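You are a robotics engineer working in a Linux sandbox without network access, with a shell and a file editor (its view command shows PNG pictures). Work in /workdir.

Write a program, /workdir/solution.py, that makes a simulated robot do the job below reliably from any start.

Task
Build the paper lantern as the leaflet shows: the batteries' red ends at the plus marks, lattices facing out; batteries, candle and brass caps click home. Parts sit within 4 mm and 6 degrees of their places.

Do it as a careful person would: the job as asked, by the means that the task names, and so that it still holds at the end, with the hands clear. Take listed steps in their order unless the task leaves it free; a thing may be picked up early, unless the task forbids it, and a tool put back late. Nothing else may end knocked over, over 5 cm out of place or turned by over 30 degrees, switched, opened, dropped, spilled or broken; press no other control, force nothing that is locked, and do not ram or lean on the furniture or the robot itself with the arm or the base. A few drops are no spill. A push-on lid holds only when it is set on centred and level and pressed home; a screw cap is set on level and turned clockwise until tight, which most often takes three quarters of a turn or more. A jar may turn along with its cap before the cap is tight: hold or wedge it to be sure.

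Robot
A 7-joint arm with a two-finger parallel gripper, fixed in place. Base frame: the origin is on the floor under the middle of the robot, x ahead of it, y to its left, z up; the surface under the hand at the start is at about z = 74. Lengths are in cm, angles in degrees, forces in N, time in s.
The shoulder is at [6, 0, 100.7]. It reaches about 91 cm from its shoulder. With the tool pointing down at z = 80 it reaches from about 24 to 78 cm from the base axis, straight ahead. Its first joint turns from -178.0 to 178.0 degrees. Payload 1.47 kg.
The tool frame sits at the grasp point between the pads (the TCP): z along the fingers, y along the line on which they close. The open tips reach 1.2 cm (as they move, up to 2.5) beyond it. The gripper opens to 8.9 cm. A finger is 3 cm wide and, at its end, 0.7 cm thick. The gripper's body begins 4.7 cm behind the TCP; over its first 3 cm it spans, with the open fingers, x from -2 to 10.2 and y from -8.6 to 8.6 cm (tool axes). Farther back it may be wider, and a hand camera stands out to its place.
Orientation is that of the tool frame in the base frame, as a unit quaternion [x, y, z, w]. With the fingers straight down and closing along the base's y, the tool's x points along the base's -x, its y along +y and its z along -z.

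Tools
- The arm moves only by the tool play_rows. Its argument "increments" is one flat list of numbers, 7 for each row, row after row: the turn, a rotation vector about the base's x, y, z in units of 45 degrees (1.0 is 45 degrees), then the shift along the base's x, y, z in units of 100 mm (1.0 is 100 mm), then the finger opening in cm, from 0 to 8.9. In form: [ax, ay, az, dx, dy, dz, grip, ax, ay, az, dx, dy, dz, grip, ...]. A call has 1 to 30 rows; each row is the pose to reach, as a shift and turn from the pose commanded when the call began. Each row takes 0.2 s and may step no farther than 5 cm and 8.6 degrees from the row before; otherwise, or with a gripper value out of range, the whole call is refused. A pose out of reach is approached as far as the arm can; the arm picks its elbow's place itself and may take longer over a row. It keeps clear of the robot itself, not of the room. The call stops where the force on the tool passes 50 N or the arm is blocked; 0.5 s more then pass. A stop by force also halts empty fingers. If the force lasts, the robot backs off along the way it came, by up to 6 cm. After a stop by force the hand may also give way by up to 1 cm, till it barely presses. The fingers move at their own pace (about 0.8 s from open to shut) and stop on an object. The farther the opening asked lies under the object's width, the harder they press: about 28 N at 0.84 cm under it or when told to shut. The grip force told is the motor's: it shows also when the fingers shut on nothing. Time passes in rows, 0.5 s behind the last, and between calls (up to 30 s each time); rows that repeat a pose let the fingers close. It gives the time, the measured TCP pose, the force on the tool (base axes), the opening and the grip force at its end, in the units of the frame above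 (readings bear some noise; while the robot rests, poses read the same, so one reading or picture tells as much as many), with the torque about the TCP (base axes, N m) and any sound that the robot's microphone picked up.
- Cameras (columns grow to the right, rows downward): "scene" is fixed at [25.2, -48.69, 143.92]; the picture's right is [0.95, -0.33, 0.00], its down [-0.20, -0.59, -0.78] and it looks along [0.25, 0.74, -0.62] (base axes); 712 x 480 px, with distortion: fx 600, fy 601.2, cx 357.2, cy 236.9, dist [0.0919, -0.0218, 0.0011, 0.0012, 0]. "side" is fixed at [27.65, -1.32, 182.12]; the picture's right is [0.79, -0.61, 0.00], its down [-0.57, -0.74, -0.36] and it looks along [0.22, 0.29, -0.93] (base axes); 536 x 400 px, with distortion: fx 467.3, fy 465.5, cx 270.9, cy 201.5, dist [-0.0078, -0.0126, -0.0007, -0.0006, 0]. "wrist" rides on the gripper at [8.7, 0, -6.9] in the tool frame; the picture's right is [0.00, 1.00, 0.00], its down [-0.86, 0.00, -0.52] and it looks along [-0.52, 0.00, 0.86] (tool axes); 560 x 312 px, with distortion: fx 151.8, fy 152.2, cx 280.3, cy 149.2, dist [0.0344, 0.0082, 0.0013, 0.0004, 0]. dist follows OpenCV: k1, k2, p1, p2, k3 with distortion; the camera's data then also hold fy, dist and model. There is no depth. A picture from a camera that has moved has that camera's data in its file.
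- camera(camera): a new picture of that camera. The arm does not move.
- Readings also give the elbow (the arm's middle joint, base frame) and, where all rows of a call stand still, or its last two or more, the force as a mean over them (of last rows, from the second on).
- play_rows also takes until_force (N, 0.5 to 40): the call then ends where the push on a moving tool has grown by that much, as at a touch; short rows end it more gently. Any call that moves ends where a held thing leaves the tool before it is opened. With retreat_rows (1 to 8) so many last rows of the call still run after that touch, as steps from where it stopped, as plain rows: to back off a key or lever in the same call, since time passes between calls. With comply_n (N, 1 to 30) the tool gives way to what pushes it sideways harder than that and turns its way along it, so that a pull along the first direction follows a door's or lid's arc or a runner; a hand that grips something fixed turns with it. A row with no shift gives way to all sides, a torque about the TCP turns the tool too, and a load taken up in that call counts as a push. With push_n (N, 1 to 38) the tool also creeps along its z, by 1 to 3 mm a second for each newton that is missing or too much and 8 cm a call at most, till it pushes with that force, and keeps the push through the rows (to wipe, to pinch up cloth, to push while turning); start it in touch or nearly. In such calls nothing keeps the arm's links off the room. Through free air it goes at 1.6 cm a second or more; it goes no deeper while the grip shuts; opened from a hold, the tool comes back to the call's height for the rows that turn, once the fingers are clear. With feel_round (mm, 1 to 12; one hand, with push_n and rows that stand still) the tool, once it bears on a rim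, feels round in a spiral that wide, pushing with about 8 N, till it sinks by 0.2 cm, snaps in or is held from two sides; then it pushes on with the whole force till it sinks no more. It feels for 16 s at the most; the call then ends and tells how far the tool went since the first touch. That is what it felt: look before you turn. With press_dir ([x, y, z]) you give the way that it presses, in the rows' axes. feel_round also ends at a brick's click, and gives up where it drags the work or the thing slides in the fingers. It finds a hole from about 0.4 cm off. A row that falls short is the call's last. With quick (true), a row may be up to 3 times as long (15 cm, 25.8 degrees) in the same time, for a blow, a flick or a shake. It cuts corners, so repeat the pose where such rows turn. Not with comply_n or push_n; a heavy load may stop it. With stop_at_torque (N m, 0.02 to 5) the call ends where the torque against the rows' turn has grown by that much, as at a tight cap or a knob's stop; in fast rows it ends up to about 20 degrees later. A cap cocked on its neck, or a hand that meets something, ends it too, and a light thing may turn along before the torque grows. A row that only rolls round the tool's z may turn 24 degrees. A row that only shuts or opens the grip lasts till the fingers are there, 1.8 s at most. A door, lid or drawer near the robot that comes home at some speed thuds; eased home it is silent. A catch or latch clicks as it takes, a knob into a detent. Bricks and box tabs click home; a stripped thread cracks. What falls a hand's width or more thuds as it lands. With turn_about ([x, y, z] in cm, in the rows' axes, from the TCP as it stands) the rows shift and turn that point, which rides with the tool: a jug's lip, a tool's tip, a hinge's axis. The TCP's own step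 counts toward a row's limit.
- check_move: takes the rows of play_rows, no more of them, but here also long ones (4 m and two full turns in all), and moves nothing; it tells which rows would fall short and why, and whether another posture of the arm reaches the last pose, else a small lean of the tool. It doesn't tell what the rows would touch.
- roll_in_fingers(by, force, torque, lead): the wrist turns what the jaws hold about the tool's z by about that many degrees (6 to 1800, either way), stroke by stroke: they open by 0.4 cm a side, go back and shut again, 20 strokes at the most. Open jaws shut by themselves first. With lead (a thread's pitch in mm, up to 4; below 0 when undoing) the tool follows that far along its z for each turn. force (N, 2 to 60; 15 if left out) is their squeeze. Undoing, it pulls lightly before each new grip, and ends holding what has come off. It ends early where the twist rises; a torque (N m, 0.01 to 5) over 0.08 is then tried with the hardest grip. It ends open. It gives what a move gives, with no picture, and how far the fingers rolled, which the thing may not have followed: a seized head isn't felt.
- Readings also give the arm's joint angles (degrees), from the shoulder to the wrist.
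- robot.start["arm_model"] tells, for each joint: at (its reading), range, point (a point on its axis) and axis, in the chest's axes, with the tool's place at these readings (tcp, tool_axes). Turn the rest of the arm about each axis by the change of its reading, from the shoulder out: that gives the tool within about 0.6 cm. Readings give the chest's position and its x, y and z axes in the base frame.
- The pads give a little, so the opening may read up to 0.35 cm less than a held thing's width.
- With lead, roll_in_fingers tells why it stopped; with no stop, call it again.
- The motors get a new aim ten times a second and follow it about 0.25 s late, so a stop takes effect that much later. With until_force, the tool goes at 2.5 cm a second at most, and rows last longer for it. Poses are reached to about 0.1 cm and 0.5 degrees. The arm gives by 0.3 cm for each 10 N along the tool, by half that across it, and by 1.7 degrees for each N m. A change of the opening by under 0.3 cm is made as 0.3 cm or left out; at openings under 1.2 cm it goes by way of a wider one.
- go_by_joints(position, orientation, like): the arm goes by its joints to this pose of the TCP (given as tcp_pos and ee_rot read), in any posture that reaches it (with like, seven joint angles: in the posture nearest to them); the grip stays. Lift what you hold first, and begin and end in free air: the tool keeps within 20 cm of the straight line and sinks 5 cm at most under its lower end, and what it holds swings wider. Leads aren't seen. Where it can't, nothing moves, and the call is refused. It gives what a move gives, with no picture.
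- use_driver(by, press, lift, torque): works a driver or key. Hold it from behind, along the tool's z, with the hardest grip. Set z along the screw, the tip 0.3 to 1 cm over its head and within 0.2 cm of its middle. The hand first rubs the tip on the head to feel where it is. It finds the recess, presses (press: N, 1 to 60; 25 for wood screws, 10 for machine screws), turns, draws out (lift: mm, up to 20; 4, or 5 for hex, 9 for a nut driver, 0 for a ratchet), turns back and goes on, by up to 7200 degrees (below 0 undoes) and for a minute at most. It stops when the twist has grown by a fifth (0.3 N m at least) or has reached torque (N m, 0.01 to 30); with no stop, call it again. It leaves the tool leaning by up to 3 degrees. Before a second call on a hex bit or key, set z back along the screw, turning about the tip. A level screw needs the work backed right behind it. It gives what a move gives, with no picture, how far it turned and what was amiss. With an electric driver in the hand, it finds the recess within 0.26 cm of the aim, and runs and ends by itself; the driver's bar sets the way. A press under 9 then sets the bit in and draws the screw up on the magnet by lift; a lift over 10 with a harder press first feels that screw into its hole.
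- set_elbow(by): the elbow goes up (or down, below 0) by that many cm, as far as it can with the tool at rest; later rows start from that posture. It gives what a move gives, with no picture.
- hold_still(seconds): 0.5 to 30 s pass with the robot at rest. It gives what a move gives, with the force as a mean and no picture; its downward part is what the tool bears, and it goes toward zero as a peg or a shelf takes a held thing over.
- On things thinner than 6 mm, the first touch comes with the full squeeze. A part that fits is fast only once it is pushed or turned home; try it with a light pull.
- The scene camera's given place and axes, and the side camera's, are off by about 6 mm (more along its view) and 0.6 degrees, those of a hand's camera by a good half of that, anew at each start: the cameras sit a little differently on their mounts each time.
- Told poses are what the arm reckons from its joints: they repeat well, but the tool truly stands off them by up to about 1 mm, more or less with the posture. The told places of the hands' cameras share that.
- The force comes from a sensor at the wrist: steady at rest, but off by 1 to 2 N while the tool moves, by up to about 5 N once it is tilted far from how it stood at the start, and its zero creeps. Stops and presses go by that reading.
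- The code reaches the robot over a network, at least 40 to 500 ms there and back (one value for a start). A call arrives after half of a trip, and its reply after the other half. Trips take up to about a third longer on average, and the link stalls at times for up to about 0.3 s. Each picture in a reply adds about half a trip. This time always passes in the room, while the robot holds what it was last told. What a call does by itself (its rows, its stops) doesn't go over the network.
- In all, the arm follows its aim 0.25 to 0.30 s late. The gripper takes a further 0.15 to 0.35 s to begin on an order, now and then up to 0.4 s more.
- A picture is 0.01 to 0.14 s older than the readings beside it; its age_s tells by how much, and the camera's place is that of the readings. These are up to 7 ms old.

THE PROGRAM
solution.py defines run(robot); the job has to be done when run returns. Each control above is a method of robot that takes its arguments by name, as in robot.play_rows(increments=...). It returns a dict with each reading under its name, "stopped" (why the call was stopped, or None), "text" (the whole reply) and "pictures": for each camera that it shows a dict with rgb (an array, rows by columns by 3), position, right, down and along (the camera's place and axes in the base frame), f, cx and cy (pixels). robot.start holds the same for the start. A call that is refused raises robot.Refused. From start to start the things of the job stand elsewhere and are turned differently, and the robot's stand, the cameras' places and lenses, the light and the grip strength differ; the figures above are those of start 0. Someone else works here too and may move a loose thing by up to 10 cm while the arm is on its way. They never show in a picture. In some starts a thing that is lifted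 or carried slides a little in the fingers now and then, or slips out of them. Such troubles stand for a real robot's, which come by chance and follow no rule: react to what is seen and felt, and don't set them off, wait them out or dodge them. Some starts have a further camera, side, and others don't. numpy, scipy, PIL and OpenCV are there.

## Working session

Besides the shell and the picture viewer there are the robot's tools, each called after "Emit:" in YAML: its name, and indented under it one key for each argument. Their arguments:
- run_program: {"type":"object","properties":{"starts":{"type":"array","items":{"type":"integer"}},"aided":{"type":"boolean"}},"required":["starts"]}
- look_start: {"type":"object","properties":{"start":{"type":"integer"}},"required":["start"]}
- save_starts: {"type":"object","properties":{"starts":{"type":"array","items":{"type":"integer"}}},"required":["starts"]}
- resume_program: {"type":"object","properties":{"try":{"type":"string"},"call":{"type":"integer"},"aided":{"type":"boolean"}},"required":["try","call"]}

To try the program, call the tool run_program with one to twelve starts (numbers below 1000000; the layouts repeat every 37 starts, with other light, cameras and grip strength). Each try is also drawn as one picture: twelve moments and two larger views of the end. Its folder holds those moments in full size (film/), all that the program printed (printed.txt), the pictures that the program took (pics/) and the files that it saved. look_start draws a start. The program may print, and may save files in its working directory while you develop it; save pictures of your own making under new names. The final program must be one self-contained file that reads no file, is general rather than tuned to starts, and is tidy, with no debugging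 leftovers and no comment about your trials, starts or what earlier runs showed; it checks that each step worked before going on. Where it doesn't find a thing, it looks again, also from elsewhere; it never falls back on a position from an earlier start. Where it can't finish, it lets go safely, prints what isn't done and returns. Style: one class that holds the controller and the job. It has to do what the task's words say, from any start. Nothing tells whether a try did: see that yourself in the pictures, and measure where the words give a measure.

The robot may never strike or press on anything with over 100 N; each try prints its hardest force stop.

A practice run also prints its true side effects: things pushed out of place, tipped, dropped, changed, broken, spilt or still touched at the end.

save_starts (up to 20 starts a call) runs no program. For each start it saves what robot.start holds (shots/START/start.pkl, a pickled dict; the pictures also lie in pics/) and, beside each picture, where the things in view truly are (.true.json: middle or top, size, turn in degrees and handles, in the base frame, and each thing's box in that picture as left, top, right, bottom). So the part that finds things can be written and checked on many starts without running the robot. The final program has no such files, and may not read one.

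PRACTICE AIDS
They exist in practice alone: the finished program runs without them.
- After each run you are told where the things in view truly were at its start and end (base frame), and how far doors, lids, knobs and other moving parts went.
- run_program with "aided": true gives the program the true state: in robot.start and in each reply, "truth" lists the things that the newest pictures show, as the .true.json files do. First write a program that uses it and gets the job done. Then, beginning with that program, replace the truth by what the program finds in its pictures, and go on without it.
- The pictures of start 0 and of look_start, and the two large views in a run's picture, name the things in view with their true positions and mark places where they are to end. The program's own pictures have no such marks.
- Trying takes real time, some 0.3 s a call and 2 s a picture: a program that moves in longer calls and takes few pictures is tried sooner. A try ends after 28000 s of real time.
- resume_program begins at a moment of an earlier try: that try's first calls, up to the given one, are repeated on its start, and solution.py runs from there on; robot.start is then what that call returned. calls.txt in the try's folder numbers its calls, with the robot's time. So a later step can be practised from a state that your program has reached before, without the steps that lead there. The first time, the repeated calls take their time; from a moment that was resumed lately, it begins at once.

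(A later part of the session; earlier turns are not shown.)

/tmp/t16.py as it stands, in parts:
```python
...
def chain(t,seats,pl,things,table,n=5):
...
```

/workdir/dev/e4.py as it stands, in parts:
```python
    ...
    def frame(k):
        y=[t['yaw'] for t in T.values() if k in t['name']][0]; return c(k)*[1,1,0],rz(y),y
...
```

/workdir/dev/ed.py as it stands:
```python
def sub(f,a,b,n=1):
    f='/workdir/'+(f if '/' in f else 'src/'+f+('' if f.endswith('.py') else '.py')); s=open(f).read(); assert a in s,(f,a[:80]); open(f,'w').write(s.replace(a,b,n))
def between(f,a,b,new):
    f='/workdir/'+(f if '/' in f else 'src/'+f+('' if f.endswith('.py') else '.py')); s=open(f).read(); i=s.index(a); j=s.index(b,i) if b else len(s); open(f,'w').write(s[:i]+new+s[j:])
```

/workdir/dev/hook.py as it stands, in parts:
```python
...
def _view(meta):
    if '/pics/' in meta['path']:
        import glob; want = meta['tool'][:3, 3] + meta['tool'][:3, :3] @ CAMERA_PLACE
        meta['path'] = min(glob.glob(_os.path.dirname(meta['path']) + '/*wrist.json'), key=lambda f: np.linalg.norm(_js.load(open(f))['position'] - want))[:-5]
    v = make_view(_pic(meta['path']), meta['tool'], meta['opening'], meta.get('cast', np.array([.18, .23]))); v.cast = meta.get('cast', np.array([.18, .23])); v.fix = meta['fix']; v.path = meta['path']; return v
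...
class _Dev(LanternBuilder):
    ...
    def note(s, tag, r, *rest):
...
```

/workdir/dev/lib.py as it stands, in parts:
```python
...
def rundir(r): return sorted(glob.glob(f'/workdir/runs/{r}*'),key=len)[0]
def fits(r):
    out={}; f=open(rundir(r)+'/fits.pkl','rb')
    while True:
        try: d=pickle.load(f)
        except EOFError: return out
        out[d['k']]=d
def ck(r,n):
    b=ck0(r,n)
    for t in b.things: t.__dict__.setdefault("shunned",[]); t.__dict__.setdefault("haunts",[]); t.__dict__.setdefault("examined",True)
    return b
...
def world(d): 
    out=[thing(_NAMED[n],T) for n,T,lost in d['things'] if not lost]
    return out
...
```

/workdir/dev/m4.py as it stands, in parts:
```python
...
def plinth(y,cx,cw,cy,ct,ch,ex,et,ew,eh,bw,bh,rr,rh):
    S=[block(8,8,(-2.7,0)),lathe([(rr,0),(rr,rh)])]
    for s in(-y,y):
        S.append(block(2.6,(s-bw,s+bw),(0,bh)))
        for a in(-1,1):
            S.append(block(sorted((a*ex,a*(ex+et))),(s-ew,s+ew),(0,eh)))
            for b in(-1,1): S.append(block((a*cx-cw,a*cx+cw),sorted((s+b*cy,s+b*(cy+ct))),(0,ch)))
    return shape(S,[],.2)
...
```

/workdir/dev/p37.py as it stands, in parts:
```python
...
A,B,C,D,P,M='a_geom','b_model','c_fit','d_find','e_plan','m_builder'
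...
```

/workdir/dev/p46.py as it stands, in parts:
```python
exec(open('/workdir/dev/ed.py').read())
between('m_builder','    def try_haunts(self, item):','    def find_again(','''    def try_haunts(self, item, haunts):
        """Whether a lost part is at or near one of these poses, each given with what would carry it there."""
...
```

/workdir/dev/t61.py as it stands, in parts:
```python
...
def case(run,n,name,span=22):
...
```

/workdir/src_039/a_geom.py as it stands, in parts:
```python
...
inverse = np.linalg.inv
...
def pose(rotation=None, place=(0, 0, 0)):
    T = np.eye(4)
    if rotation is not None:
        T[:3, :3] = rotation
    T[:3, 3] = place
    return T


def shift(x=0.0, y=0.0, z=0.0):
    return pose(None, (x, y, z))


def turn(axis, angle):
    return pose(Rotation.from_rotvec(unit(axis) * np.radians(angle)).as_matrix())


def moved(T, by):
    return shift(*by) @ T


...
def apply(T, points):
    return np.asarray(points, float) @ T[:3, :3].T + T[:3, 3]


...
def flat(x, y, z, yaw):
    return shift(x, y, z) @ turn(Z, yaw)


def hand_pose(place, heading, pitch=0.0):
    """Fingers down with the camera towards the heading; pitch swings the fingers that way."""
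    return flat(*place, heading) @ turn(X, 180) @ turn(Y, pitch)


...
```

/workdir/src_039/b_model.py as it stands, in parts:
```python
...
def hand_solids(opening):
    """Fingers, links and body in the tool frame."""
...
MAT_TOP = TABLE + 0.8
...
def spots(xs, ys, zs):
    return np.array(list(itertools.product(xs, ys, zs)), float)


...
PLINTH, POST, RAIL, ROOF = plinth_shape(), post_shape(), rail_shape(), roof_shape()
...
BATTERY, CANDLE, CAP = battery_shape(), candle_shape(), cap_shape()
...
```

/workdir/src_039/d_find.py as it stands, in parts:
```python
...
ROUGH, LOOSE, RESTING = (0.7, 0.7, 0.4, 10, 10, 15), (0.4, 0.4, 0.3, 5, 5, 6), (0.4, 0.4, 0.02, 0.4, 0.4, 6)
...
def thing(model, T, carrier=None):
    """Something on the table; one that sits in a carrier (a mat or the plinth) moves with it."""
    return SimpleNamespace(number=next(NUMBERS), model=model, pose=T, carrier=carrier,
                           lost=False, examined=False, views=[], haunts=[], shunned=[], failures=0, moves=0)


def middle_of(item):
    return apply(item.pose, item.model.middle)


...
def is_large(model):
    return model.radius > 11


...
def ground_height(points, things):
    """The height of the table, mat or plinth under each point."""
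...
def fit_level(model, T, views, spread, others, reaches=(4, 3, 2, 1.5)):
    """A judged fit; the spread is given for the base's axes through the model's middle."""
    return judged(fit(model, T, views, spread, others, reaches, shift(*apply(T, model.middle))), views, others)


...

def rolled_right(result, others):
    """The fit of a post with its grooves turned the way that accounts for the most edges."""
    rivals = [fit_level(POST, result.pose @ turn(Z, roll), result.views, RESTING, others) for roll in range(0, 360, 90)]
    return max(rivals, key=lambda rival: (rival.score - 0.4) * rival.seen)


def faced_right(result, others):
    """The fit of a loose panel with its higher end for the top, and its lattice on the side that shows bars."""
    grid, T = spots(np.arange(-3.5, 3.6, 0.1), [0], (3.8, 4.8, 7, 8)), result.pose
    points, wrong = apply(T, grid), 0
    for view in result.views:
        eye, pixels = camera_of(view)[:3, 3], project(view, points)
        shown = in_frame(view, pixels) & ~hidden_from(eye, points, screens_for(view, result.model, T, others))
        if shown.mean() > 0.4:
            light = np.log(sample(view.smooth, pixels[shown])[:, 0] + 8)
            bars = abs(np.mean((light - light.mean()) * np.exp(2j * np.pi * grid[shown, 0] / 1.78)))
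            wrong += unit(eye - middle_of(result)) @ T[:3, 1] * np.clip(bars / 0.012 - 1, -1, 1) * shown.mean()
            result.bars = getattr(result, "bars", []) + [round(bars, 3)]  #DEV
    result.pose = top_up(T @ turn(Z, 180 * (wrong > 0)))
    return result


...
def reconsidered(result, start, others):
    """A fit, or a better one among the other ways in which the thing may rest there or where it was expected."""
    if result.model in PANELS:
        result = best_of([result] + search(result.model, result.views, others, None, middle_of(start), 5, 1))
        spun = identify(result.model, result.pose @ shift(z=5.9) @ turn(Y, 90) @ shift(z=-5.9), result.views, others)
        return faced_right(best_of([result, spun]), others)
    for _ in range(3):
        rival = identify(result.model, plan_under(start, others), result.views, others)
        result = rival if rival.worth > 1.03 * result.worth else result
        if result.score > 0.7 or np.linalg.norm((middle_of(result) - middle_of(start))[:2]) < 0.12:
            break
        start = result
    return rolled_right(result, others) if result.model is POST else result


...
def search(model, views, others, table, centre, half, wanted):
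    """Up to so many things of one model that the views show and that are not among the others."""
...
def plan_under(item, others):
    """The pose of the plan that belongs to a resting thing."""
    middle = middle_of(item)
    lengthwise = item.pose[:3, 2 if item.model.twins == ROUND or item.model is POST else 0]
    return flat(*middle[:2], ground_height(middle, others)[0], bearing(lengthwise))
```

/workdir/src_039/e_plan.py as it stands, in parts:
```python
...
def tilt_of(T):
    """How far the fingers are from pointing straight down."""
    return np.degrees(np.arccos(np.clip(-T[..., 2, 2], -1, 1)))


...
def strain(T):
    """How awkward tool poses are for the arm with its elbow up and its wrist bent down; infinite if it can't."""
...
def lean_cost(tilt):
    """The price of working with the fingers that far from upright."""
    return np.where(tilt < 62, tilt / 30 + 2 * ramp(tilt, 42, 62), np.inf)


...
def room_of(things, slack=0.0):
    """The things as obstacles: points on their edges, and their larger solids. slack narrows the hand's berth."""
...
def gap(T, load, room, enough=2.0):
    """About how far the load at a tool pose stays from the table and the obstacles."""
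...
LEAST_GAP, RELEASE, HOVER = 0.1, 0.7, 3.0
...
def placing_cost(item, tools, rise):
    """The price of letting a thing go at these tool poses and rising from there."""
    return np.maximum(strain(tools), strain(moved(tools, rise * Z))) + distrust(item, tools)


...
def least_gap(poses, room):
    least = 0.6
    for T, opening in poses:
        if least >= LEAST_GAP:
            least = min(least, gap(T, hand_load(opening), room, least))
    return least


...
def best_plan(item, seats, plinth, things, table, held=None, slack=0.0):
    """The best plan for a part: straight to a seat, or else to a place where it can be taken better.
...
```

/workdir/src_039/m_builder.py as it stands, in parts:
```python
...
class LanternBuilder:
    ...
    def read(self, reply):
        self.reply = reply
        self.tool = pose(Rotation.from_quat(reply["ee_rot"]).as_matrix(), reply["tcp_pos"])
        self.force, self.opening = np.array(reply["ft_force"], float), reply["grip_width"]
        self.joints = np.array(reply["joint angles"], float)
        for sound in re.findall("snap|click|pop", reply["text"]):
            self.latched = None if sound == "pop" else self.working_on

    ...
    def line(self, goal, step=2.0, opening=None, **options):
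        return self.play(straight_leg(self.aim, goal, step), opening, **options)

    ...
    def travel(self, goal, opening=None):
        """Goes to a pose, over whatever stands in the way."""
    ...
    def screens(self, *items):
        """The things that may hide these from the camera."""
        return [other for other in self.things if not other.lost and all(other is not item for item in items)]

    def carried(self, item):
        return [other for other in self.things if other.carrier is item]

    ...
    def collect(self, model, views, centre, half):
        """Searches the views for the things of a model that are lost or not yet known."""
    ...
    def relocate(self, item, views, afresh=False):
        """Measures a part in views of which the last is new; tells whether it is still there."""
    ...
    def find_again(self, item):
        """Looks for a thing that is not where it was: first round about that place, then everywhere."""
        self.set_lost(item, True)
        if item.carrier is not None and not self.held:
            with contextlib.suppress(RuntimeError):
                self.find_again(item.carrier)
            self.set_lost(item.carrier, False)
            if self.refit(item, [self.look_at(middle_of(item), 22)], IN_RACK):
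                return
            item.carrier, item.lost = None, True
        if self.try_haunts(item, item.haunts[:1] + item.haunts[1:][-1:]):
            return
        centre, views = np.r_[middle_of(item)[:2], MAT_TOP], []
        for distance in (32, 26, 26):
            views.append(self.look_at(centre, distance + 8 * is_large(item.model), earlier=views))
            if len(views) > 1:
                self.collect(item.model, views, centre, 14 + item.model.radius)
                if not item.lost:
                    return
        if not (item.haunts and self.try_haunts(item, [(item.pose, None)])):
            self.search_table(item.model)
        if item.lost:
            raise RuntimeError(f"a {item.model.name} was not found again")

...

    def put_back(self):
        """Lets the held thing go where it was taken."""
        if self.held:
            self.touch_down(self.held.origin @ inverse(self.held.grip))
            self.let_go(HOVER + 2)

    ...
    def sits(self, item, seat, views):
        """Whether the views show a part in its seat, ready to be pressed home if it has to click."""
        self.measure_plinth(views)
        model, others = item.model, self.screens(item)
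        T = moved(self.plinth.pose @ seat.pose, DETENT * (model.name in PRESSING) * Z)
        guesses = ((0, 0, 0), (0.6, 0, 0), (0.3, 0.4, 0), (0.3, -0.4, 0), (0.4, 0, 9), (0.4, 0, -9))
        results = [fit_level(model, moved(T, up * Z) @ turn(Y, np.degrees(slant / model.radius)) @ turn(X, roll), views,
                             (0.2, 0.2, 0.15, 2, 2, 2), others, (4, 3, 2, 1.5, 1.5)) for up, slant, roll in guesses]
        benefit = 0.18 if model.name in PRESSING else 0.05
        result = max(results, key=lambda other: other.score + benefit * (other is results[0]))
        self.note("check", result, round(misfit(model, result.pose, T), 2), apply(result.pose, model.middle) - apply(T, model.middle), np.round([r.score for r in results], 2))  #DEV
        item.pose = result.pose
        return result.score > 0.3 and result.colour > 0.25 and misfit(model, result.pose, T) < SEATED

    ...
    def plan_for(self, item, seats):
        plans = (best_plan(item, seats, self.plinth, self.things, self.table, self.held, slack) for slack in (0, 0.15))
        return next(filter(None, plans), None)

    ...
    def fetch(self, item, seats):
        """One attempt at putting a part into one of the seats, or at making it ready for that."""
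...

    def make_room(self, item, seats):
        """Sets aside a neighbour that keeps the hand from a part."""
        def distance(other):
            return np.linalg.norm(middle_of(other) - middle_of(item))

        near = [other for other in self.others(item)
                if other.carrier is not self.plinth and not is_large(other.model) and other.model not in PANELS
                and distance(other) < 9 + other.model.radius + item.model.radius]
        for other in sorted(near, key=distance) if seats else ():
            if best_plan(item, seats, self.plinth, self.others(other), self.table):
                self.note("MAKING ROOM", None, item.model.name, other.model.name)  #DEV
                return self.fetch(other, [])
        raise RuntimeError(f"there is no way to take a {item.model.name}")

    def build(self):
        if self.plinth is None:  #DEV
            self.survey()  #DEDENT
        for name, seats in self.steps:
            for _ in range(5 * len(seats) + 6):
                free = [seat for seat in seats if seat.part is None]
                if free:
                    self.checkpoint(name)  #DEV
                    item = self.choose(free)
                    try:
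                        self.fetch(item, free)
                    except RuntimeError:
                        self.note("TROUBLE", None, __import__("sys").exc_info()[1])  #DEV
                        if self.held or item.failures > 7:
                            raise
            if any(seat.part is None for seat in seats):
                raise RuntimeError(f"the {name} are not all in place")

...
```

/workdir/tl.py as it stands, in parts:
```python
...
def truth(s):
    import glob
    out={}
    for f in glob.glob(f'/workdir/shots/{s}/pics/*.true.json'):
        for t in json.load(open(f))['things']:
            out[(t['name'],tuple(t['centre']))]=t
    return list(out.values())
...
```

View /workdir/v/t1.png

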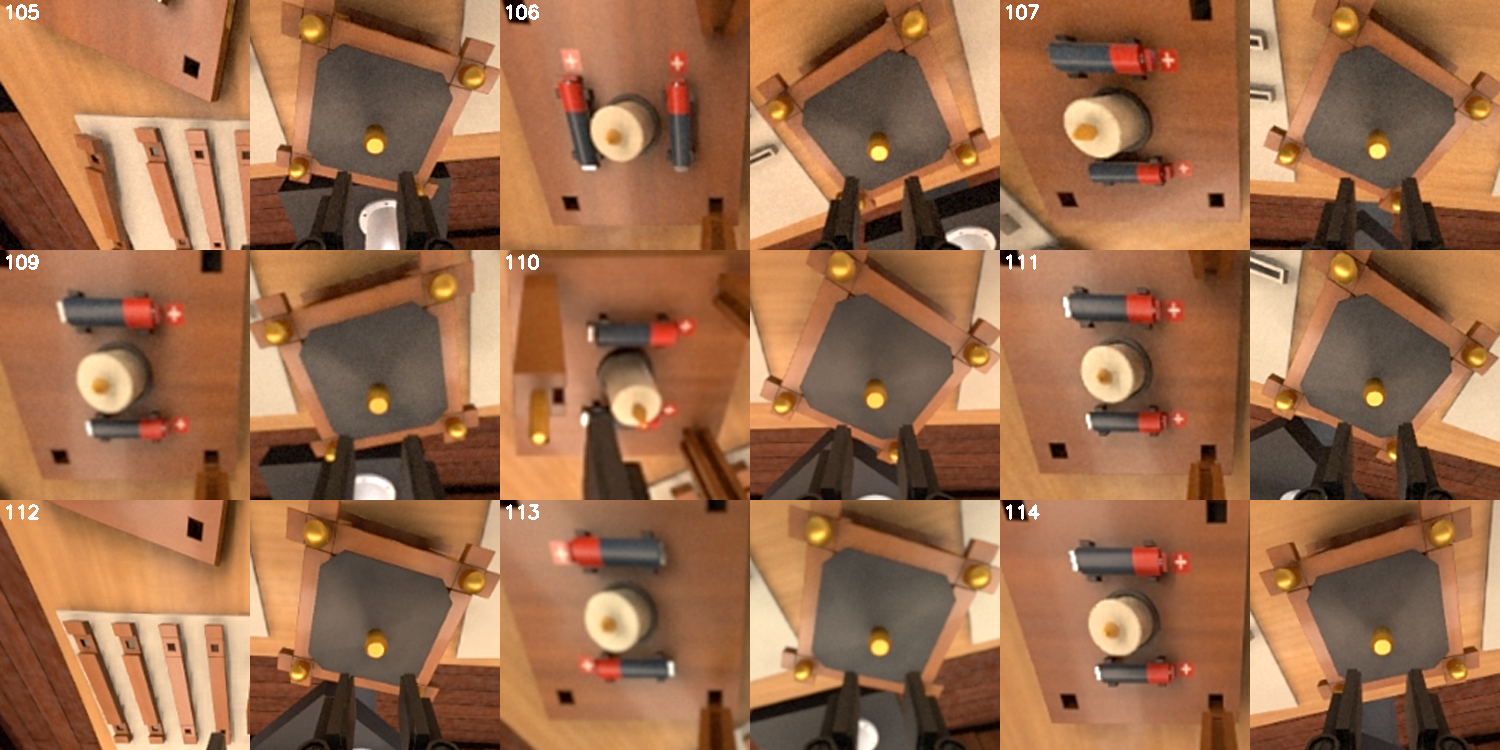

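```bash
cd /workdir; awk '$1>=440' runs/038_start51/log.txt | grep -e TROUBLE -e MISHAP -e ' check ' -e dropping -e '---' -e pressed | cut -c1-125 | head -n 34; python - <<'EOF'
import json
last=None
for l in open('/workdir/runs/038_start51/truth.log'):
    n,t=l.split(' ',1); t=json.loads(t); s=[(x[0][:5],x[1][2]) for x in t if ('post' in x[0] or 'rail' in x[0]) and x[1][0]>49 and 1<x[1][1]<12 and x[1][2]<91]
    if s!=last and 400<int(n)<900 and len(s)>1: print(n,s); last=s
EOF
```

```text
513 1094s check #142 rail s0.72 c1.00 n403 at[42.27  6.7  89.45] err[-0.03 -0.    0.05] yaw-0 t0 0.09 [0.03 0.03 0.05] [0.72 
513 1094s --- lower rails cpu 122
540 1149s check #150 rail s0.59 c1.00 n366 at[53.44  2.2  89.29] err[-0.06 -0.1   0.09] yaw0 t180 0.33 [-0.01 -0.09 -0.11] [0
540 1149s --- upper rails cpu 125
566 1213s check #157 rail s0.72 c1.00 n342 at[45.58 -1.12 89.42] err[-0.12 -0.02 -0.18] yaw-0 t178 0.15 [-0.11 -0.01  0.02] [
566 1213s --- upper rails cpu 128
588 1260s check #164 rail s0.71 c1.00 n344 at[50.01 10.01 89.41] err[ 0.01 -0.09 -0.19] yaw0 t178 0.11 [-0.03 -0.02  0.01] [0
588 1260s --- brass caps cpu 131
609 1295s check #171 cap s0.43 c1.00 n50 at[55.62  7.88 91.09] 0.04 [ 0.04  0.01 -0.01] [0.43 0.55 0.5  0.37 0.53 0.52]
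622 1314s pressed True 0.07 [ 0.4  0.3 38.1] 0.0
623 1316s --- brass caps cpu 134
643 1356s check #178 cap s0.85 c1.00 n53 at[51.25 -3.3  91.69] 0.6 [ 0.07 -0.08  0.59] [0.55 0.85 0.61 0.61 0.82 0.68]
647 1361s check #180 cap s0.67 c1.00 n101 at[51.1  -3.32 91.19] 0.19 [-0.14 -0.08  0.09] [0.67 0.52 0.58 0.54 0.62 0.43]
659 1378s pressed False 0.17 [-1.5 -1.5 39.4] 0.0
671 1395s pressed False 0.14 [-1.9 -2.3 39.3] 0.0
684 1413s pressed False 0.15 [-1.9 -1.1 40.6] 0.0
685 1416s MISHAP a cap did not click home
685 1416s TROUBLE a cap did not click home
685 1416s --- brass caps cpu 138
704 1447s check #187 cap s0.55 c1.00 n50 at[51.14 -3.27 91.12] 0.09 [-0.08 -0.05  0.02] [0.55 0.6  0.53 0.56 0.63 0.6 ]
717 1464s pressed False 0.16 [-1.8 -1.6 39.7] 0.0
730 1483s pressed False 0.13 [-0.9 -1.2 39.3] 0.0
743 1501s pressed False 0.13 [-0.9 -1.6 39.2] 0.0
744 1504s MISHAP a cap did not click home
744 1504s TROUBLE a cap did not click home
744 1504s --- brass caps cpu 142
757 1523s dropping cap 0 2 [51.09 -3.21 96.9 ] 8
757 1523s MISHAP a cap slipped out of the fingers
757 1523s TROUBLE a cap slipped out of the fingers
757 1523s --- brass caps cpu 145
783 1564s check #198 cap s0.52 c1.00 n50 at[51.21 -3.2  91.09] 0.06 [ 0.05  0.03 -0.01] [0.52 0.55 0.48 0.48 0.57 0.54]
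796 1581s pressed False 0.14 [-1.  -1.3 40.2] 0.0
809 1600s pressed False 0.12 [-1.9 -1.3 40.6] 0.0
823 1620s pressed False 0.13 [-1.5 -1.3 40.1] 0.0
540 [('groov', 83.0), ('top r', 89.2)]
566 [('groov', 83.1), ('top r', 89.2)]
588 [('groov', 83.1), ('top r', 89.2), ('top r', 89.6)]
625 [('groov', 83.4), ('top r', 89.3), ('top r', 89.7)]
643 [('groov', 83.4), ('top r', 89.2), ('top r', 89.6)]
826 [('groov', 83.4), ('top r', 89.2), ('top r', 89.9)]
```

```bash
cd /workdir && awk '$1>=337 && $1<=540' runs/038_start51/log.txt | grep -e ' locate ' -e ' plan ' -e ' hold ' -e dropping -e TROUBLE -e replan | sed -e 's/ | alt.*//' -e 's/ new .* up / up /' -e 's/err\[[^]]*\]//' | cut -c1-128 | tail -n 30
```

```text
345 736s locate #114 rail s0.60 c0.99 n1211 at[40.39 -7.77 74.96]  yaw-0 t24  up 0.92 [ 0.04 -0.01  0.  ]
345 736s plan rail None cost 6.3 open 3.0 gap 0.47 tilt 7/11 [  1.63  -0.82   2.02   2.16 169.45  32.94]
348 748s locate #115 rail s0.59 c0.96 n1933 at[40.39 -7.76 74.95]  yaw-0 t24  up 0.92 [-0.    0.01 -0.01]
353 757s hold #116 rail s0.31 c0.93 n764 at[40.4  -7.85 78.64]  yaw0 t4 [-0.01  0.04 -1.71]
356 766s hold #117 rail s0.31 c0.89 n764 at[65.91 -0.   78.1 ]  yaw-0 t9 [-0.01  0.03 -0.34]
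365 780s locate #118 rail s0.67 c1.00 n1145 at[65.97 -0.01 74.61]  yaw-0 t0  up 1.00 [-0.03 -0.01  0.01]
369 790s locate #119 rail s0.72 c1.00 n1205 at[ 37.81 -48.39  74.61]  yaw-0 t0  up 1.00 [ 0.01 -0.04  0.  ]
369 790s plan rail ('lower rails', 0) cost 0.8 open 3.8 gap 0.60 tilt 1/0 [  0.     0.     2.15   0.   180.     0.  ]
371 793s locate #120 rail s0.66 c1.00 n1719 at[ 37.8  -48.39  74.61]  yaw-0 t0  up 1.00 [-0.01 -0.    0.  ]
376 802s hold #121 rail s0.72 c0.82 n526 at[ 37.76 -48.36  78.29]  yaw-0 t0 [-0.03  0.02 -0.08]
378 809s dropping rail 18 24 [47.43 -3.14 95.88] 8
378 809s TROUBLE a rail slipped out of the fingers
387 829s locate #123 rail s0.55 c0.96 n1150 at[53.18 -8.1  75.35]  yaw0 t8  up -0.99 [ 0.09 -0.04 -0.01]
387 829s plan rail None cost 7.3 open 3.8 gap 0.60 tilt 41/45 [ -1.38   0.    -2.23  68.88   0.   166.3 ]
389 837s locate #124 rail s0.57 c0.97 n1400 at[53.18 -8.09 75.35]  yaw0 t8  up -0.99 [ 0.    0.01 -0.  ]
394 848s hold #125 rail s0.75 c0.99 n145 at[53.16 -8.11 79.05]  yaw-0 t8 [-0.02 -0.02 -0.1 ]
397 856s hold #126 rail s0.81 c1.00 n145 at[ 44.03 -48.04  85.38]  yaw-19 t90 [ 0.02 -0.01  0.01]
406 873s locate #127 rail s0.59 c0.36 n1025 at[ 43.93 -48.05  82.39]  yaw-34 t90  up -0.00 [-0.07 -0.05 -0.01]
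462 975s locate #131 rail s0.42 c0.62 n1107 at[34.29 71.7  74.69]  yaw28 t0  up -0.29 [0.63 0.69 0.06]
493 1049s locate #135 rail s0.46 c0.69 n824 at[ 24.57 -51.51  76.12]  yaw-30 t90  up -0.98 [0.27 0.02 1.31]
498 1062s locate #136 rail s0.66 c1.00 n1210 at[65.92  0.01 74.61]  yaw-0 t0  up 1.00 [-0.05  0.02 -0.  ]
498 1062s plan rail ('lower rails', 0) cost 0.8 open 3.8 gap 0.60 tilt 0/0 [  0.     0.     2.15   0.   180.     0.  ]
500 1065s locate #137 rail s0.60 c1.00 n1722 at[65.93  0.01 74.6 ]  yaw-0 t0  up 1.00 [ 0.01 -0.   -0.01]
505 1074s hold #138 rail s0.76 c0.95 n528 at[65.87 -0.01 78.34]  yaw-0 t0 [-0.01  0.01 -0.42]
507 1080s hold #139 rail s0.78 c0.82 n528 at[42.21  6.66 94.72]  yaw-0 t1 [-0.    0.02 -0.17]
524 1115s locate #144 rail s0.65 c0.57 n810 at[ 43.95 -48.1   82.4 ]  yaw41 t90  up 0.00 [ 0.   -0.03  0.  ]
524 1115s plan rail ('lower rails', 1) cost 6.7 open 3.8 gap 0.60 tilt 45/45 [ -1.52   0.     1.52   0.   135.     0.  ]
526 1119s locate #145 rail s0.64 c0.58 n1087 at[ 43.95 -48.1   82.4 ]  yaw15 t90  up 0.00 [0. 0. 0.]
531 1129s hold #146 rail s0.51 c1.00 n110 at[ 43.95 -48.06  86.02]  yaw18 t90 [-0.04  0.01 -0.25]
533 1135s hold #147 rail s0.60 c0.26 n110 at[53.42  2.32 94.83]  yaw1 t179 [ 0.01 -0.    0.11]
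```

```bash
cd /workdir && cat > dev/t67.py <<'EOF'
"rails: fit against the same fit flipped about its length"
exec(open('/workdir/dev/lib.py').read())
import json
out={'locate':[],'check':[]}
for d in sorted(glob.glob('/workdir/runs/03[678]_*')):
    run=d.split('/')[-1]; T={int(l.split(' ',1)[0]):json.loads(l.split(' ',1)[1]) for l in open(d+'/truth.log')}
    for k,f in fits(run).items():
        if f['model']!='rail' or f['tag'] not in out or f['tag']=='locate' and len(f['views'])!=2: continue
        near=[x for x in T.get(f['n'],[]) if 'rail' in x[0] and np.linalg.norm(f['pose'][:3,3]-x[1])<1.2]
        if not near or abs(near[0][3]-90)<30: continue
        right=(near[0][3]<90)==(f['pose'][2,2]>0); vs=[_view(x) for x in f['views']]
        oth=[o for o in world(f) if not(o.model is RAIL and np.linalg.norm((o.pose-f['pose'])[:3,3])<2.5)]
        sp=(0.2,0.2,0.15,2,2,2) if f['tag']=='check' else LOOSE
        a,b=[fit_level(RAIL,f['pose']@turn(X,r),vs,sp,oth,(4,3,2,1.5,1.5)) for r in (0,180)]
        out[f['tag']].append((round(b.score-a.score,2),round(a.score,2),round((b.score-.4)*b.seen-(a.score-.4)*a.seen),bool(right),run[2:3]+run[-3:],k))
for t,v in out.items():
    v.sort(reverse=True); print(t,len(v),'wrong:',[tuple(map(str,x)) for x in v if not x[3]]); print('  right, worst:',[(float(x[0]),float(x[1]),x[2],x[4],x[5]) for x in v if x[3]][:8])
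EOF
python dev/t67.py
```

```text
locate 294 wrong: [('0.11', '0.56', '156', 'False', '8t51', '123')]
  right, worst: [(-0.04, 0.69, -84, '8t54', 128), (-0.06, 0.74, -99, '6102', 118), (-0.06, 0.72, -77, '6100', 112), (-0.06, 0.67, -91, '7t43', 157), (-0.07, 0.82, -119, '8t42', 115), (-0.07, 0.82, -124, '8t49', 124), (-0.07, 0.77, -108, '6t96', 118), (-0.07, 0.74, -110, '6t96', 125)]
check 113 wrong: [('0.26', '0.59', '61', 'False', '8t51', '150')]
  right, worst: [(0.03, 0.76, 21, '7t50', 135), (0.02, 0.74, 16, '8t49', 181), (0.02, 0.71, 14, '6t94', 138), (0.01, 0.78, 14, '6t93', 151), (0.01, 0.73, -16, '8t51', 142), (0.01, 0.72, 7, '8t51', 157), (0.01, 0.71, 10, '6t96', 147), (0.01, 0.69, 11, '6t99', 137)]
```

```bash
cd /workdir && cat > dev/p47.py <<'EOF'
exec(open('/workdir/dev/ed.py').read())
between('d_find','def rolled_right(','def faced_right(','''def rolled_right(result, others):
    """The fit of a post or rail with its grooves or notches turned the way that accounts for the most edges."""
    axis, step = (Z, 90) if result.model is POST else (X, 180)
    rivals = [fit_level(result.model, result.pose @ turn(axis, roll), result.views, RESTING, others)
              for roll in range(0, 360, step)]
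    return max(rivals, key=lambda rival: (rival.score - 0.4) * rival.seen)


''')
sub('d_find','if result.model is POST else result','if result.model in (POST, RAIL) else result')
sub('m_builder','''(0.4, 0, 9), (0.4, 0, -9))
''','''(0.4, 0, 9), (0.4, 0, -9))
        guesses += ((0, 0, 180),) * (model is RAIL)
''')
EOF
python dev/p47.py; cat > dev/t68.py <<'EOF'
exec(open('/workdir/dev/t61.py').read().split("if sys.argv[0]")[0])
f=fits('038_start51')[123]; vs=[_view(x) for x in f['views']]; oth=[o for o in world(f) if not(o.model is RAIL and np.linalg.norm((o.pose-f['pose'])[:3,3])<2.5)]
r=fit_level(RAIL,f['pose'],vs,[.01]*6,oth,(1.5,)); q=rolled_right(r,oth); print(r.score,q.score,q.pose[2,2])
b,item,views,new=case('038_start48',88,'battery',8); m=item.model; c=np.r_[middle_of(item)[:2],MAT_TOP]; print(new,[v.n for v in views])
print('before',[middle_of(q) for q in search(m,views,b.screens(),b.table,c,14+m.radius,1)])
for o in b.screens():
    if o.carrier is None and not is_large(o.model) and np.linalg.norm(middle_of(o)-c)<14+o.model.radius:
        p=middle_of(o); t0=time.time(); ok=b.relocate(o,views); print(o.model.name,p,ok,middle_of(o),f'{time.time()-t0:.1f}')
R=search(m,views,b.screens(),b.table,c,14+m.radius,1); print('after',[(middle_of(q),q.score) for q in R])
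if R:
    item.pose=R[0].pose; item.lost=False; print(chain(item,[s for s in b.steps[0][1] if s.part is None],b.plinth,b.things,b.table)[0])
EOF
python dev/t68.py
```

```text
0.5549391477726696 0.6652115908516445 0.9890790755693598
[[47.0, -18.3, 75.5], 90.0, 162] [90, 92, 94]
before []
rail [ 41.59 -19.39  75.41] True [ 41.61 -19.36  75.42] 0.7
rail [ 36.59 -19.4   75.41] True [ 36.59 -19.35  75.42] 0.7
rail [ 46.6 -19.4  75.4] True [ 45.17 -19.76  75.43] 1.2
after [(array([ 46.98, -18.38,  75.48]), np.float64(0.6390263479670615))]
batt r45 stage3.7(8/0) seat2.3
```

```bash
cd /workdir && cat > dev/p48.py <<'EOF'
exec(open('/workdir/dev/ed.py').read())
open('/workdir/src/e_plan.py','a').write('''

# Heading, pitch and sideways lean of the shut fingers when they push a part along x.
PUSH_TURNS = np.array([hand_pose((0, 0, 0), heading, pitch) @ turn(X, lean) for heading, pitch, lean
                       in spots(range(0, 360, 30), (0, -20, 20), (0, -12, 12, -24, 24, -36, 36))])


def push_starts(item, course):
    """The tool poses, the handiest first, from which the shut fingers push a part along the x of a level frame."""
    part, starts = apply(inverse(course) @ item.pose, item.model.corners), []
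    for T in PUSH_TURNS:
        fingers = apply(T, np.vstack([body.skin for body in hand_solids(0)[:4]]))
        height = fingers[:, 2] - fingers[:, 2].min()
        tip, front = fingers[height < 0.5].mean(0), fingers[height < np.ptp(part[:, 2]), 0].max()
        behind = part[:, 0].min() - front - 0.3, -tip[1], part[:, 2].min() + 0.25 - fingers[:, 2].min()
        starts += [course @ moved(T, behind + aside * Y) for aside in (0, -0.4, 0.4)]
    starts = np.array(starts)
    costs = lean_cost(tilt_of(starts)) + placing_cost(item, starts, HOVER) + np.arange(len(starts)) % 3 / 4
    return starts[np.argsort(costs)[:np.isfinite(costs).sum()]]


def push_plan(item, seats, plinth, things, table):
    """A tool pose and a shift by which the shut fingers push a part to where it can be taken; None if there is none."""
    model, others = item.model, [other for other in things if other is not item]
    room, whole_room = room_of(others), room_of(things)

    def leeway(by):
        return gap(moved(item.pose, by + 0.3 * Z), [(model.solids, np.eye(4), 0)], room, 0.1)

    def inland(course):
        return cv2.pointPolygonTest(table, tuple(apply(course, 15 * X)[:2]), True)

    courses = [plan_under(item, others) @ turn(Z, yaw) for yaw in range(0, 360, 90 if model.radius > 4 else 15)]
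    for distance, course in itertools.product((3.5, 7, 10), sorted(courses, key=inland, reverse=True)):
        shifts = np.arange(0, distance + 0.1, 0.5)[:, None] * course[:3, 0]
        if inland(course) > 0 and min(map(leeway, shifts)) > leeway(shifts[0]) - 0.1:
            free = (T for T in push_starts(item, course) if np.isfinite(strain(moved(T, shifts[-1])))
                    and least_gap([(moved(T, by), 0) for by in shifts[::2]], room) > LEAST_GAP
                    and least_gap([(T @ shift(z=-back), 0) for back in (2, 4, 6)], whole_room) > LEAST_GAP)
            start, there = next(free, None), thing(model, moved(item.pose, shifts[-1]))
            if start is not None and best_plan(there, seats, plinth, others, table):
                return start, shifts[-1]
    return None
''')
between('m_builder','    def make_room(','    def build(','''    def make_room(self, item, seats):
        """Sets aside a neighbour that keeps the hand from a part, or else pushes the part to where it can be taken."""
        for other in self.neighbours(item) if seats and item.failures < 3 else ():
            if best_plan(item, seats, self.plinth, self.others(other), self.table):
                self.note("MAKING ROOM", None, item.model.name, other.model.name)  #DEV
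                return self.fetch(other, [])
        lying = item.carrier is None and np.ptp(apply(item.pose, item.model.corners)[:, 2]) < 7
        plan = push_plan(item, seats, self.plinth, self.things, self.table) if lying and seats else None
        if plan is None:
            raise RuntimeError(f"there is no way to take a {item.model.name}")
        self.note("PUSHING", None, item.model.name, middle_of(item), plan[1], round(float(tilt_of(plan[0]))))  #DEV
        self.push(item, *plan)

''')
sub('m_builder','''    def put_back(self):''','''    def push(self, item, start, by):
        """Pushes a part gently along the ground with the shut fingers."""
        item.shunned.append(start)
        self.travel(start @ shift(z=-6), 0)
        if self.line(start, 0.25, until_force=4):
            self.line(moved(start, by), 0.2, until_force=8)
            item.pose, item.examined = moved(item.pose, (self.tool - start)[:3, 3] * (1, 1, 0)), False
        self.line(self.aim @ shift(z=-6), 0.6, until_force=8)

    def put_back(self):''')
sub('m_builder','''    def carried(self, item):''','''    def neighbours(self, item):
        """The parts near a thing that are easily moved, the nearest first."""
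        def distance(other):
            return np.linalg.norm(middle_of(other) - middle_of(item))

        return sorted((other for other in self.others(item)
                       if other.carrier is not self.plinth and not is_large(other.model) and other.model not in PANELS
                       and distance(other) < 9 + other.model.radius + item.model.radius), key=distance)

    def carried(self, item):''')
sub('m_builder','''            if len(views) > 1:
                self.collect(''','''            for other in self.neighbours(item) if len(views) == 3 and item.haunts else ():
                self.relocate(other, views)
            if len(views) > 1:
                self.collect(''')
EOF
python dev/p48.py; cat > dev/t69.py <<'EOF'
"push plans: recorded dead ends, and caps/batteries strewn along the plinth"
exec(open('/workdir/dev/t16.py').read())
import re
def show(tag,b,item,seats):
    t0=time.time(); p=push_plan(item,seats,b.plinth,b.things,b.table)
    print(tag,item.model.name,middle_of(item),'NONE' if p is None else f'by{p[1]} tilt{tilt_of(p[0]):.0f}',f'{time.time()-t0:.0f}s',flush=True); return p
if sys.argv[1]=='real':
  for run in ('038_start41','038_start54','033_start91','024_start23'):
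    L=open(rundir(run)+'/log.txt').read().split('\n'); l=[x for x in L if 'TROUBLE there is no way to take' in x][2]; n=int(l.split()[0]); b=ck(run,n); name=l.split()[-1]
    seats=[s for s in next(ss for nn,ss in b.steps if any(s.part is None for s in ss)) if s.part is None]
    for item in [t for t in b.things if t.model.name==name and t.failures and t.carrier is None]:
        if best_plan(item,seats,b.plinth,b.things,b.table): print(run,'has a plan'); continue
        show(run,b,item,seats)
else:
  rng=np.random.default_rng(int(sys.argv[1]))
  for run in sorted(glob.glob('/workdir/runs/036_*'))[int(sys.argv[1])%2::2]:
    run=run.split('/')[-1]; n=int([x for x in open(rundir(run)+'/log.txt') if '--- brass caps' in x][0].split()[0]); b=ck(run,n); seats=b.steps[7][1]
    item=next(t for t in b.things if t.model is CAP)
    for k in range(3):
        d=rng.uniform(.9,2.5); P=apply(b.plinth.pose@turn(Z,90*rng.integers(4)),(8+d,rng.uniform(-8,8),0)); item.pose=flat(*P[:2],ground_height(P,b.things)[0],rng.uniform(0,360))@CAP.lies[1]
        if b.plan_for(item,seats): print(run,f'd{d:.1f} has a plan')
        else: show(run+f' d{d:.1f}',b,item,seats)
EOF
(python dev/t69.py 0 > /tmp/o0 2>&1 &) ; python dev/t69.py real 2>&1 | tail -12; sleep 100; cat /tmp/o0
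```

```text
038_start41 rail [ 43.91 -35.17  75.43] by[-0.33 -6.99  0.  ] tilt20 8s
038_start41 rail [ 49.17 -35.39  75.39] by[-0. -7.  0.] tilt20 4s
038_start41 rail [ 46.79 -34.22  75.38] NONE 5s
038_start54 rail [ 42.49 -55.49  74.61] NONE 3s
033_start91 has a plan
024_start23 has a plan
036_start100 d1.9 cap [52.35  0.34 74.82] NONE 10s
036_start100 d2.2 cap [56.13  2.34 74.82] NONE 22s
036_start100 d2.1 cap [ 48.94 -13.61  74.82] by[ 1.41 -3.2   0.  ] tilt31 3s
036_start102 d0.9 cap [59.19 26.74 74.82] by[-5.43 -8.4   0.  ] tilt41 15s
036_start102 d2.1 cap [51.01 39.75 74.82] by[-2.47  2.48  0.  ] tilt36 14s
036_start102 d1.4 cap [42.57 35.56 74.82] by[-5.35 -4.52  0.  ] tilt36 14s
036_start104 d1.1 cap [34.03 46.64 74.82] NONE 4s
036_start104 d1.5 cap [54.69 52.07 74.82] NONE 18s
```

```bash
cd /workdir && cmp solution.py final_039.py && echo same && wc -l solution.py && python dev/lint.py; diff -r src src_039 | head -250
```

```text
same
2316 solution.py
unused def __init__
single kw return_index; single kw borderMode; single kw endpoint; single kw reverse; single kw borderType; single kw orientation; single kw flags; 
fields never read ['plain', 'spacing']
diff -r src/d_find.py src_039/d_find.py
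262,265c262,263
<     """The fit of a post or rail with its grooves or notches turned the way that accounts for the most edges."""
<     axis, step = (Z, 90) if result.model is POST else (X, 180)
<     rivals = [fit_level(result.model, result.pose @ turn(axis, roll), result.views, RESTING, others)
<               for roll in range(0, 360, step)]
---
>     """The fit of a post with its grooves turned the way that accounts for the most edges."""
>     rivals = [fit_level(POST, result.pose @ turn(Z, roll), result.views, RESTING, others) for roll in range(0, 360, 90)]
306c304
<     return rolled_right(result, others) if result.model in (POST, RAIL) else result
---
>     return rolled_right(result, others) if result.model is POST else result
diff -r src/e_plan.py src_039/e_plan.py
470,512d469
< 
< 
< # Heading, pitch and sideways lean of the shut fingers when they push a part along x.
< PUSH_TURNS = np.array([hand_pose((0, 0, 0), heading, pitch) @ turn(X, lean) for heading, pitch, lean
<                        in spots(range(0, 360, 30), (0, -20, 20), (0, -12, 12, -24, 24, -36, 36))])
< 
< 
< def push_starts(item, course):
<     """The tool poses, the handiest first, from which the shut fingers push a part along the x of a level frame."""
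<     part, starts = apply(inverse(course) @ item.pose, item.model.corners), []
<     for T in PUSH_TURNS:
<         fingers = apply(T, np.vstack([body.skin for body in hand_solids(0)[:4]]))
<         height = fingers[:, 2] - fingers[:, 2].min()
<         tip, front = fingers[height < 0.5].mean(0), fingers[height < np.ptp(part[:, 2]), 0].max()
<         behind = part[:, 0].min() - front - 0.3, -tip[1], part[:, 2].min() + 0.25 - fingers[:, 2].min()
<         starts += [course @ moved(T, behind + aside * Y) for aside in (0, -0.4, 0.4)]
<     starts = np.array(starts)
<     costs = lean_cost(tilt_of(starts)) + placing_cost(item, starts, HOVER) + np.arange(len(starts)) % 3 / 4
<     return starts[np.argsort(costs)[:np.isfinite(costs).sum()]]
< 
< 
< def push_plan(item, seats, plinth, things, table):
<     """A tool pose and a shift by which the shut fingers push a part to where it can be taken; None if there is none."""
<     model, others = item.model, [other for other in things if other is not item]
<     room, whole_room = room_of(others), room_of(things)
< 
<     def leeway(by):
<         return gap(moved(item.pose, by + 0.3 * Z), [(model.solids, np.eye(4), 0)], room, 0.1)
< 
<     def inland(course):
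<         return cv2.pointPolygonTest(table, tuple(apply(course, 15 * X)[:2]), True)
< 
<     courses = [plan_under(item, others) @ turn(Z, yaw) for yaw in range(0, 360, 90 if model.radius > 4 else 15)]
<     for distance, course in itertools.product((3.5, 7, 10), sorted(courses, key=inland, reverse=True)):
<         shifts = np.arange(0, distance + 0.1, 0.5)[:, None] * course[:3, 0]
<         if inland(course) > 0 and min(map(leeway, shifts)) > leeway(shifts[0]) - 0.1:
<             free = (T for T in push_starts(item, course) if np.isfinite(strain(moved(T, shifts[-1])))
<                     and least_gap([(moved(T, by), 0) for by in shifts[::2]], room) > LEAST_GAP
<                     and least_gap([(T @ shift(z=-back), 0) for back in (2, 4, 6)], whole_room) > LEAST_GAP)
<             start, there = next(free, None), thing(model, moved(item.pose, shifts[-1]))
<             if start is not None and best_plan(there, seats, plinth, others, table):
<                 return start, shifts[-1]
<     return None
diff -r src/m_builder.py src_039/m_builder.py
172,180d171
<     def neighbours(self, item):
<         """The parts near a thing that are easily moved, the nearest first."""
<         def distance(other):
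<             return np.linalg.norm(middle_of(other) - middle_of(item))
< 
<         return sorted((other for other in self.others(item)
<                        if other.carrier is not self.plinth and not is_large(other.model) and other.model not in PANELS
<                        and distance(other) < 9 + other.model.radius + item.model.radius), key=distance)
< 
349,350d339
<             for other in self.neighbours(item) if len(views) == 3 and item.haunts else ():
<                 self.relocate(other, views)
540,548d528
<     def push(self, item, start, by):
<         """Pushes a part gently along the ground with the shut fingers."""
<         item.shunned.append(start)
<         self.travel(start @ shift(z=-6), 0)
<         if self.line(start, 0.25, until_force=4):
<             self.line(moved(start, by), 0.2, until_force=8)
<             item.pose, item.examined = moved(item.pose, (self.tool - start)[:3, 3] * (1, 1, 0)), False
<         self.line(self.aim @ shift(z=-6), 0.6, until_force=8)
< 
643d622
<         guesses += ((0, 0, 180),) * (model is RAIL)
812,813c791,798
<         """Sets aside a neighbour that keeps the hand from a part, or else pushes the part to where it can be taken."""
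<         for other in self.neighbours(item) if seats and item.failures < 3 else ():
---
>         """Sets aside a neighbour that keeps the hand from a part."""
>         def distance(other):
>             return np.linalg.norm(middle_of(other) - middle_of(item))
> 
>         near = [other for other in self.others(item)
>                 if other.carrier is not self.plinth and not is_large(other.model) and other.model not in PANELS
>                 and distance(other) < 9 + other.model.radius + item.model.radius]
>         for other in sorted(near, key=distance) if seats else ():
817,822c802
<         lying = item.carrier is None and np.ptp(apply(item.pose, item.model.corners)[:, 2]) < 7
<         plan = push_plan(item, seats, self.plinth, self.things, self.table) if lying and seats else None
<         if plan is None:
<             raise RuntimeError(f"there is no way to take a {item.model.name}")
<         self.note("PUSHING", None, item.model.name, middle_of(item), plan[1], round(float(tilt_of(plan[0]))))  #DEV
<         self.push(item, *plan)
---
>         raise RuntimeError(f"there is no way to take a {item.model.name}")
```

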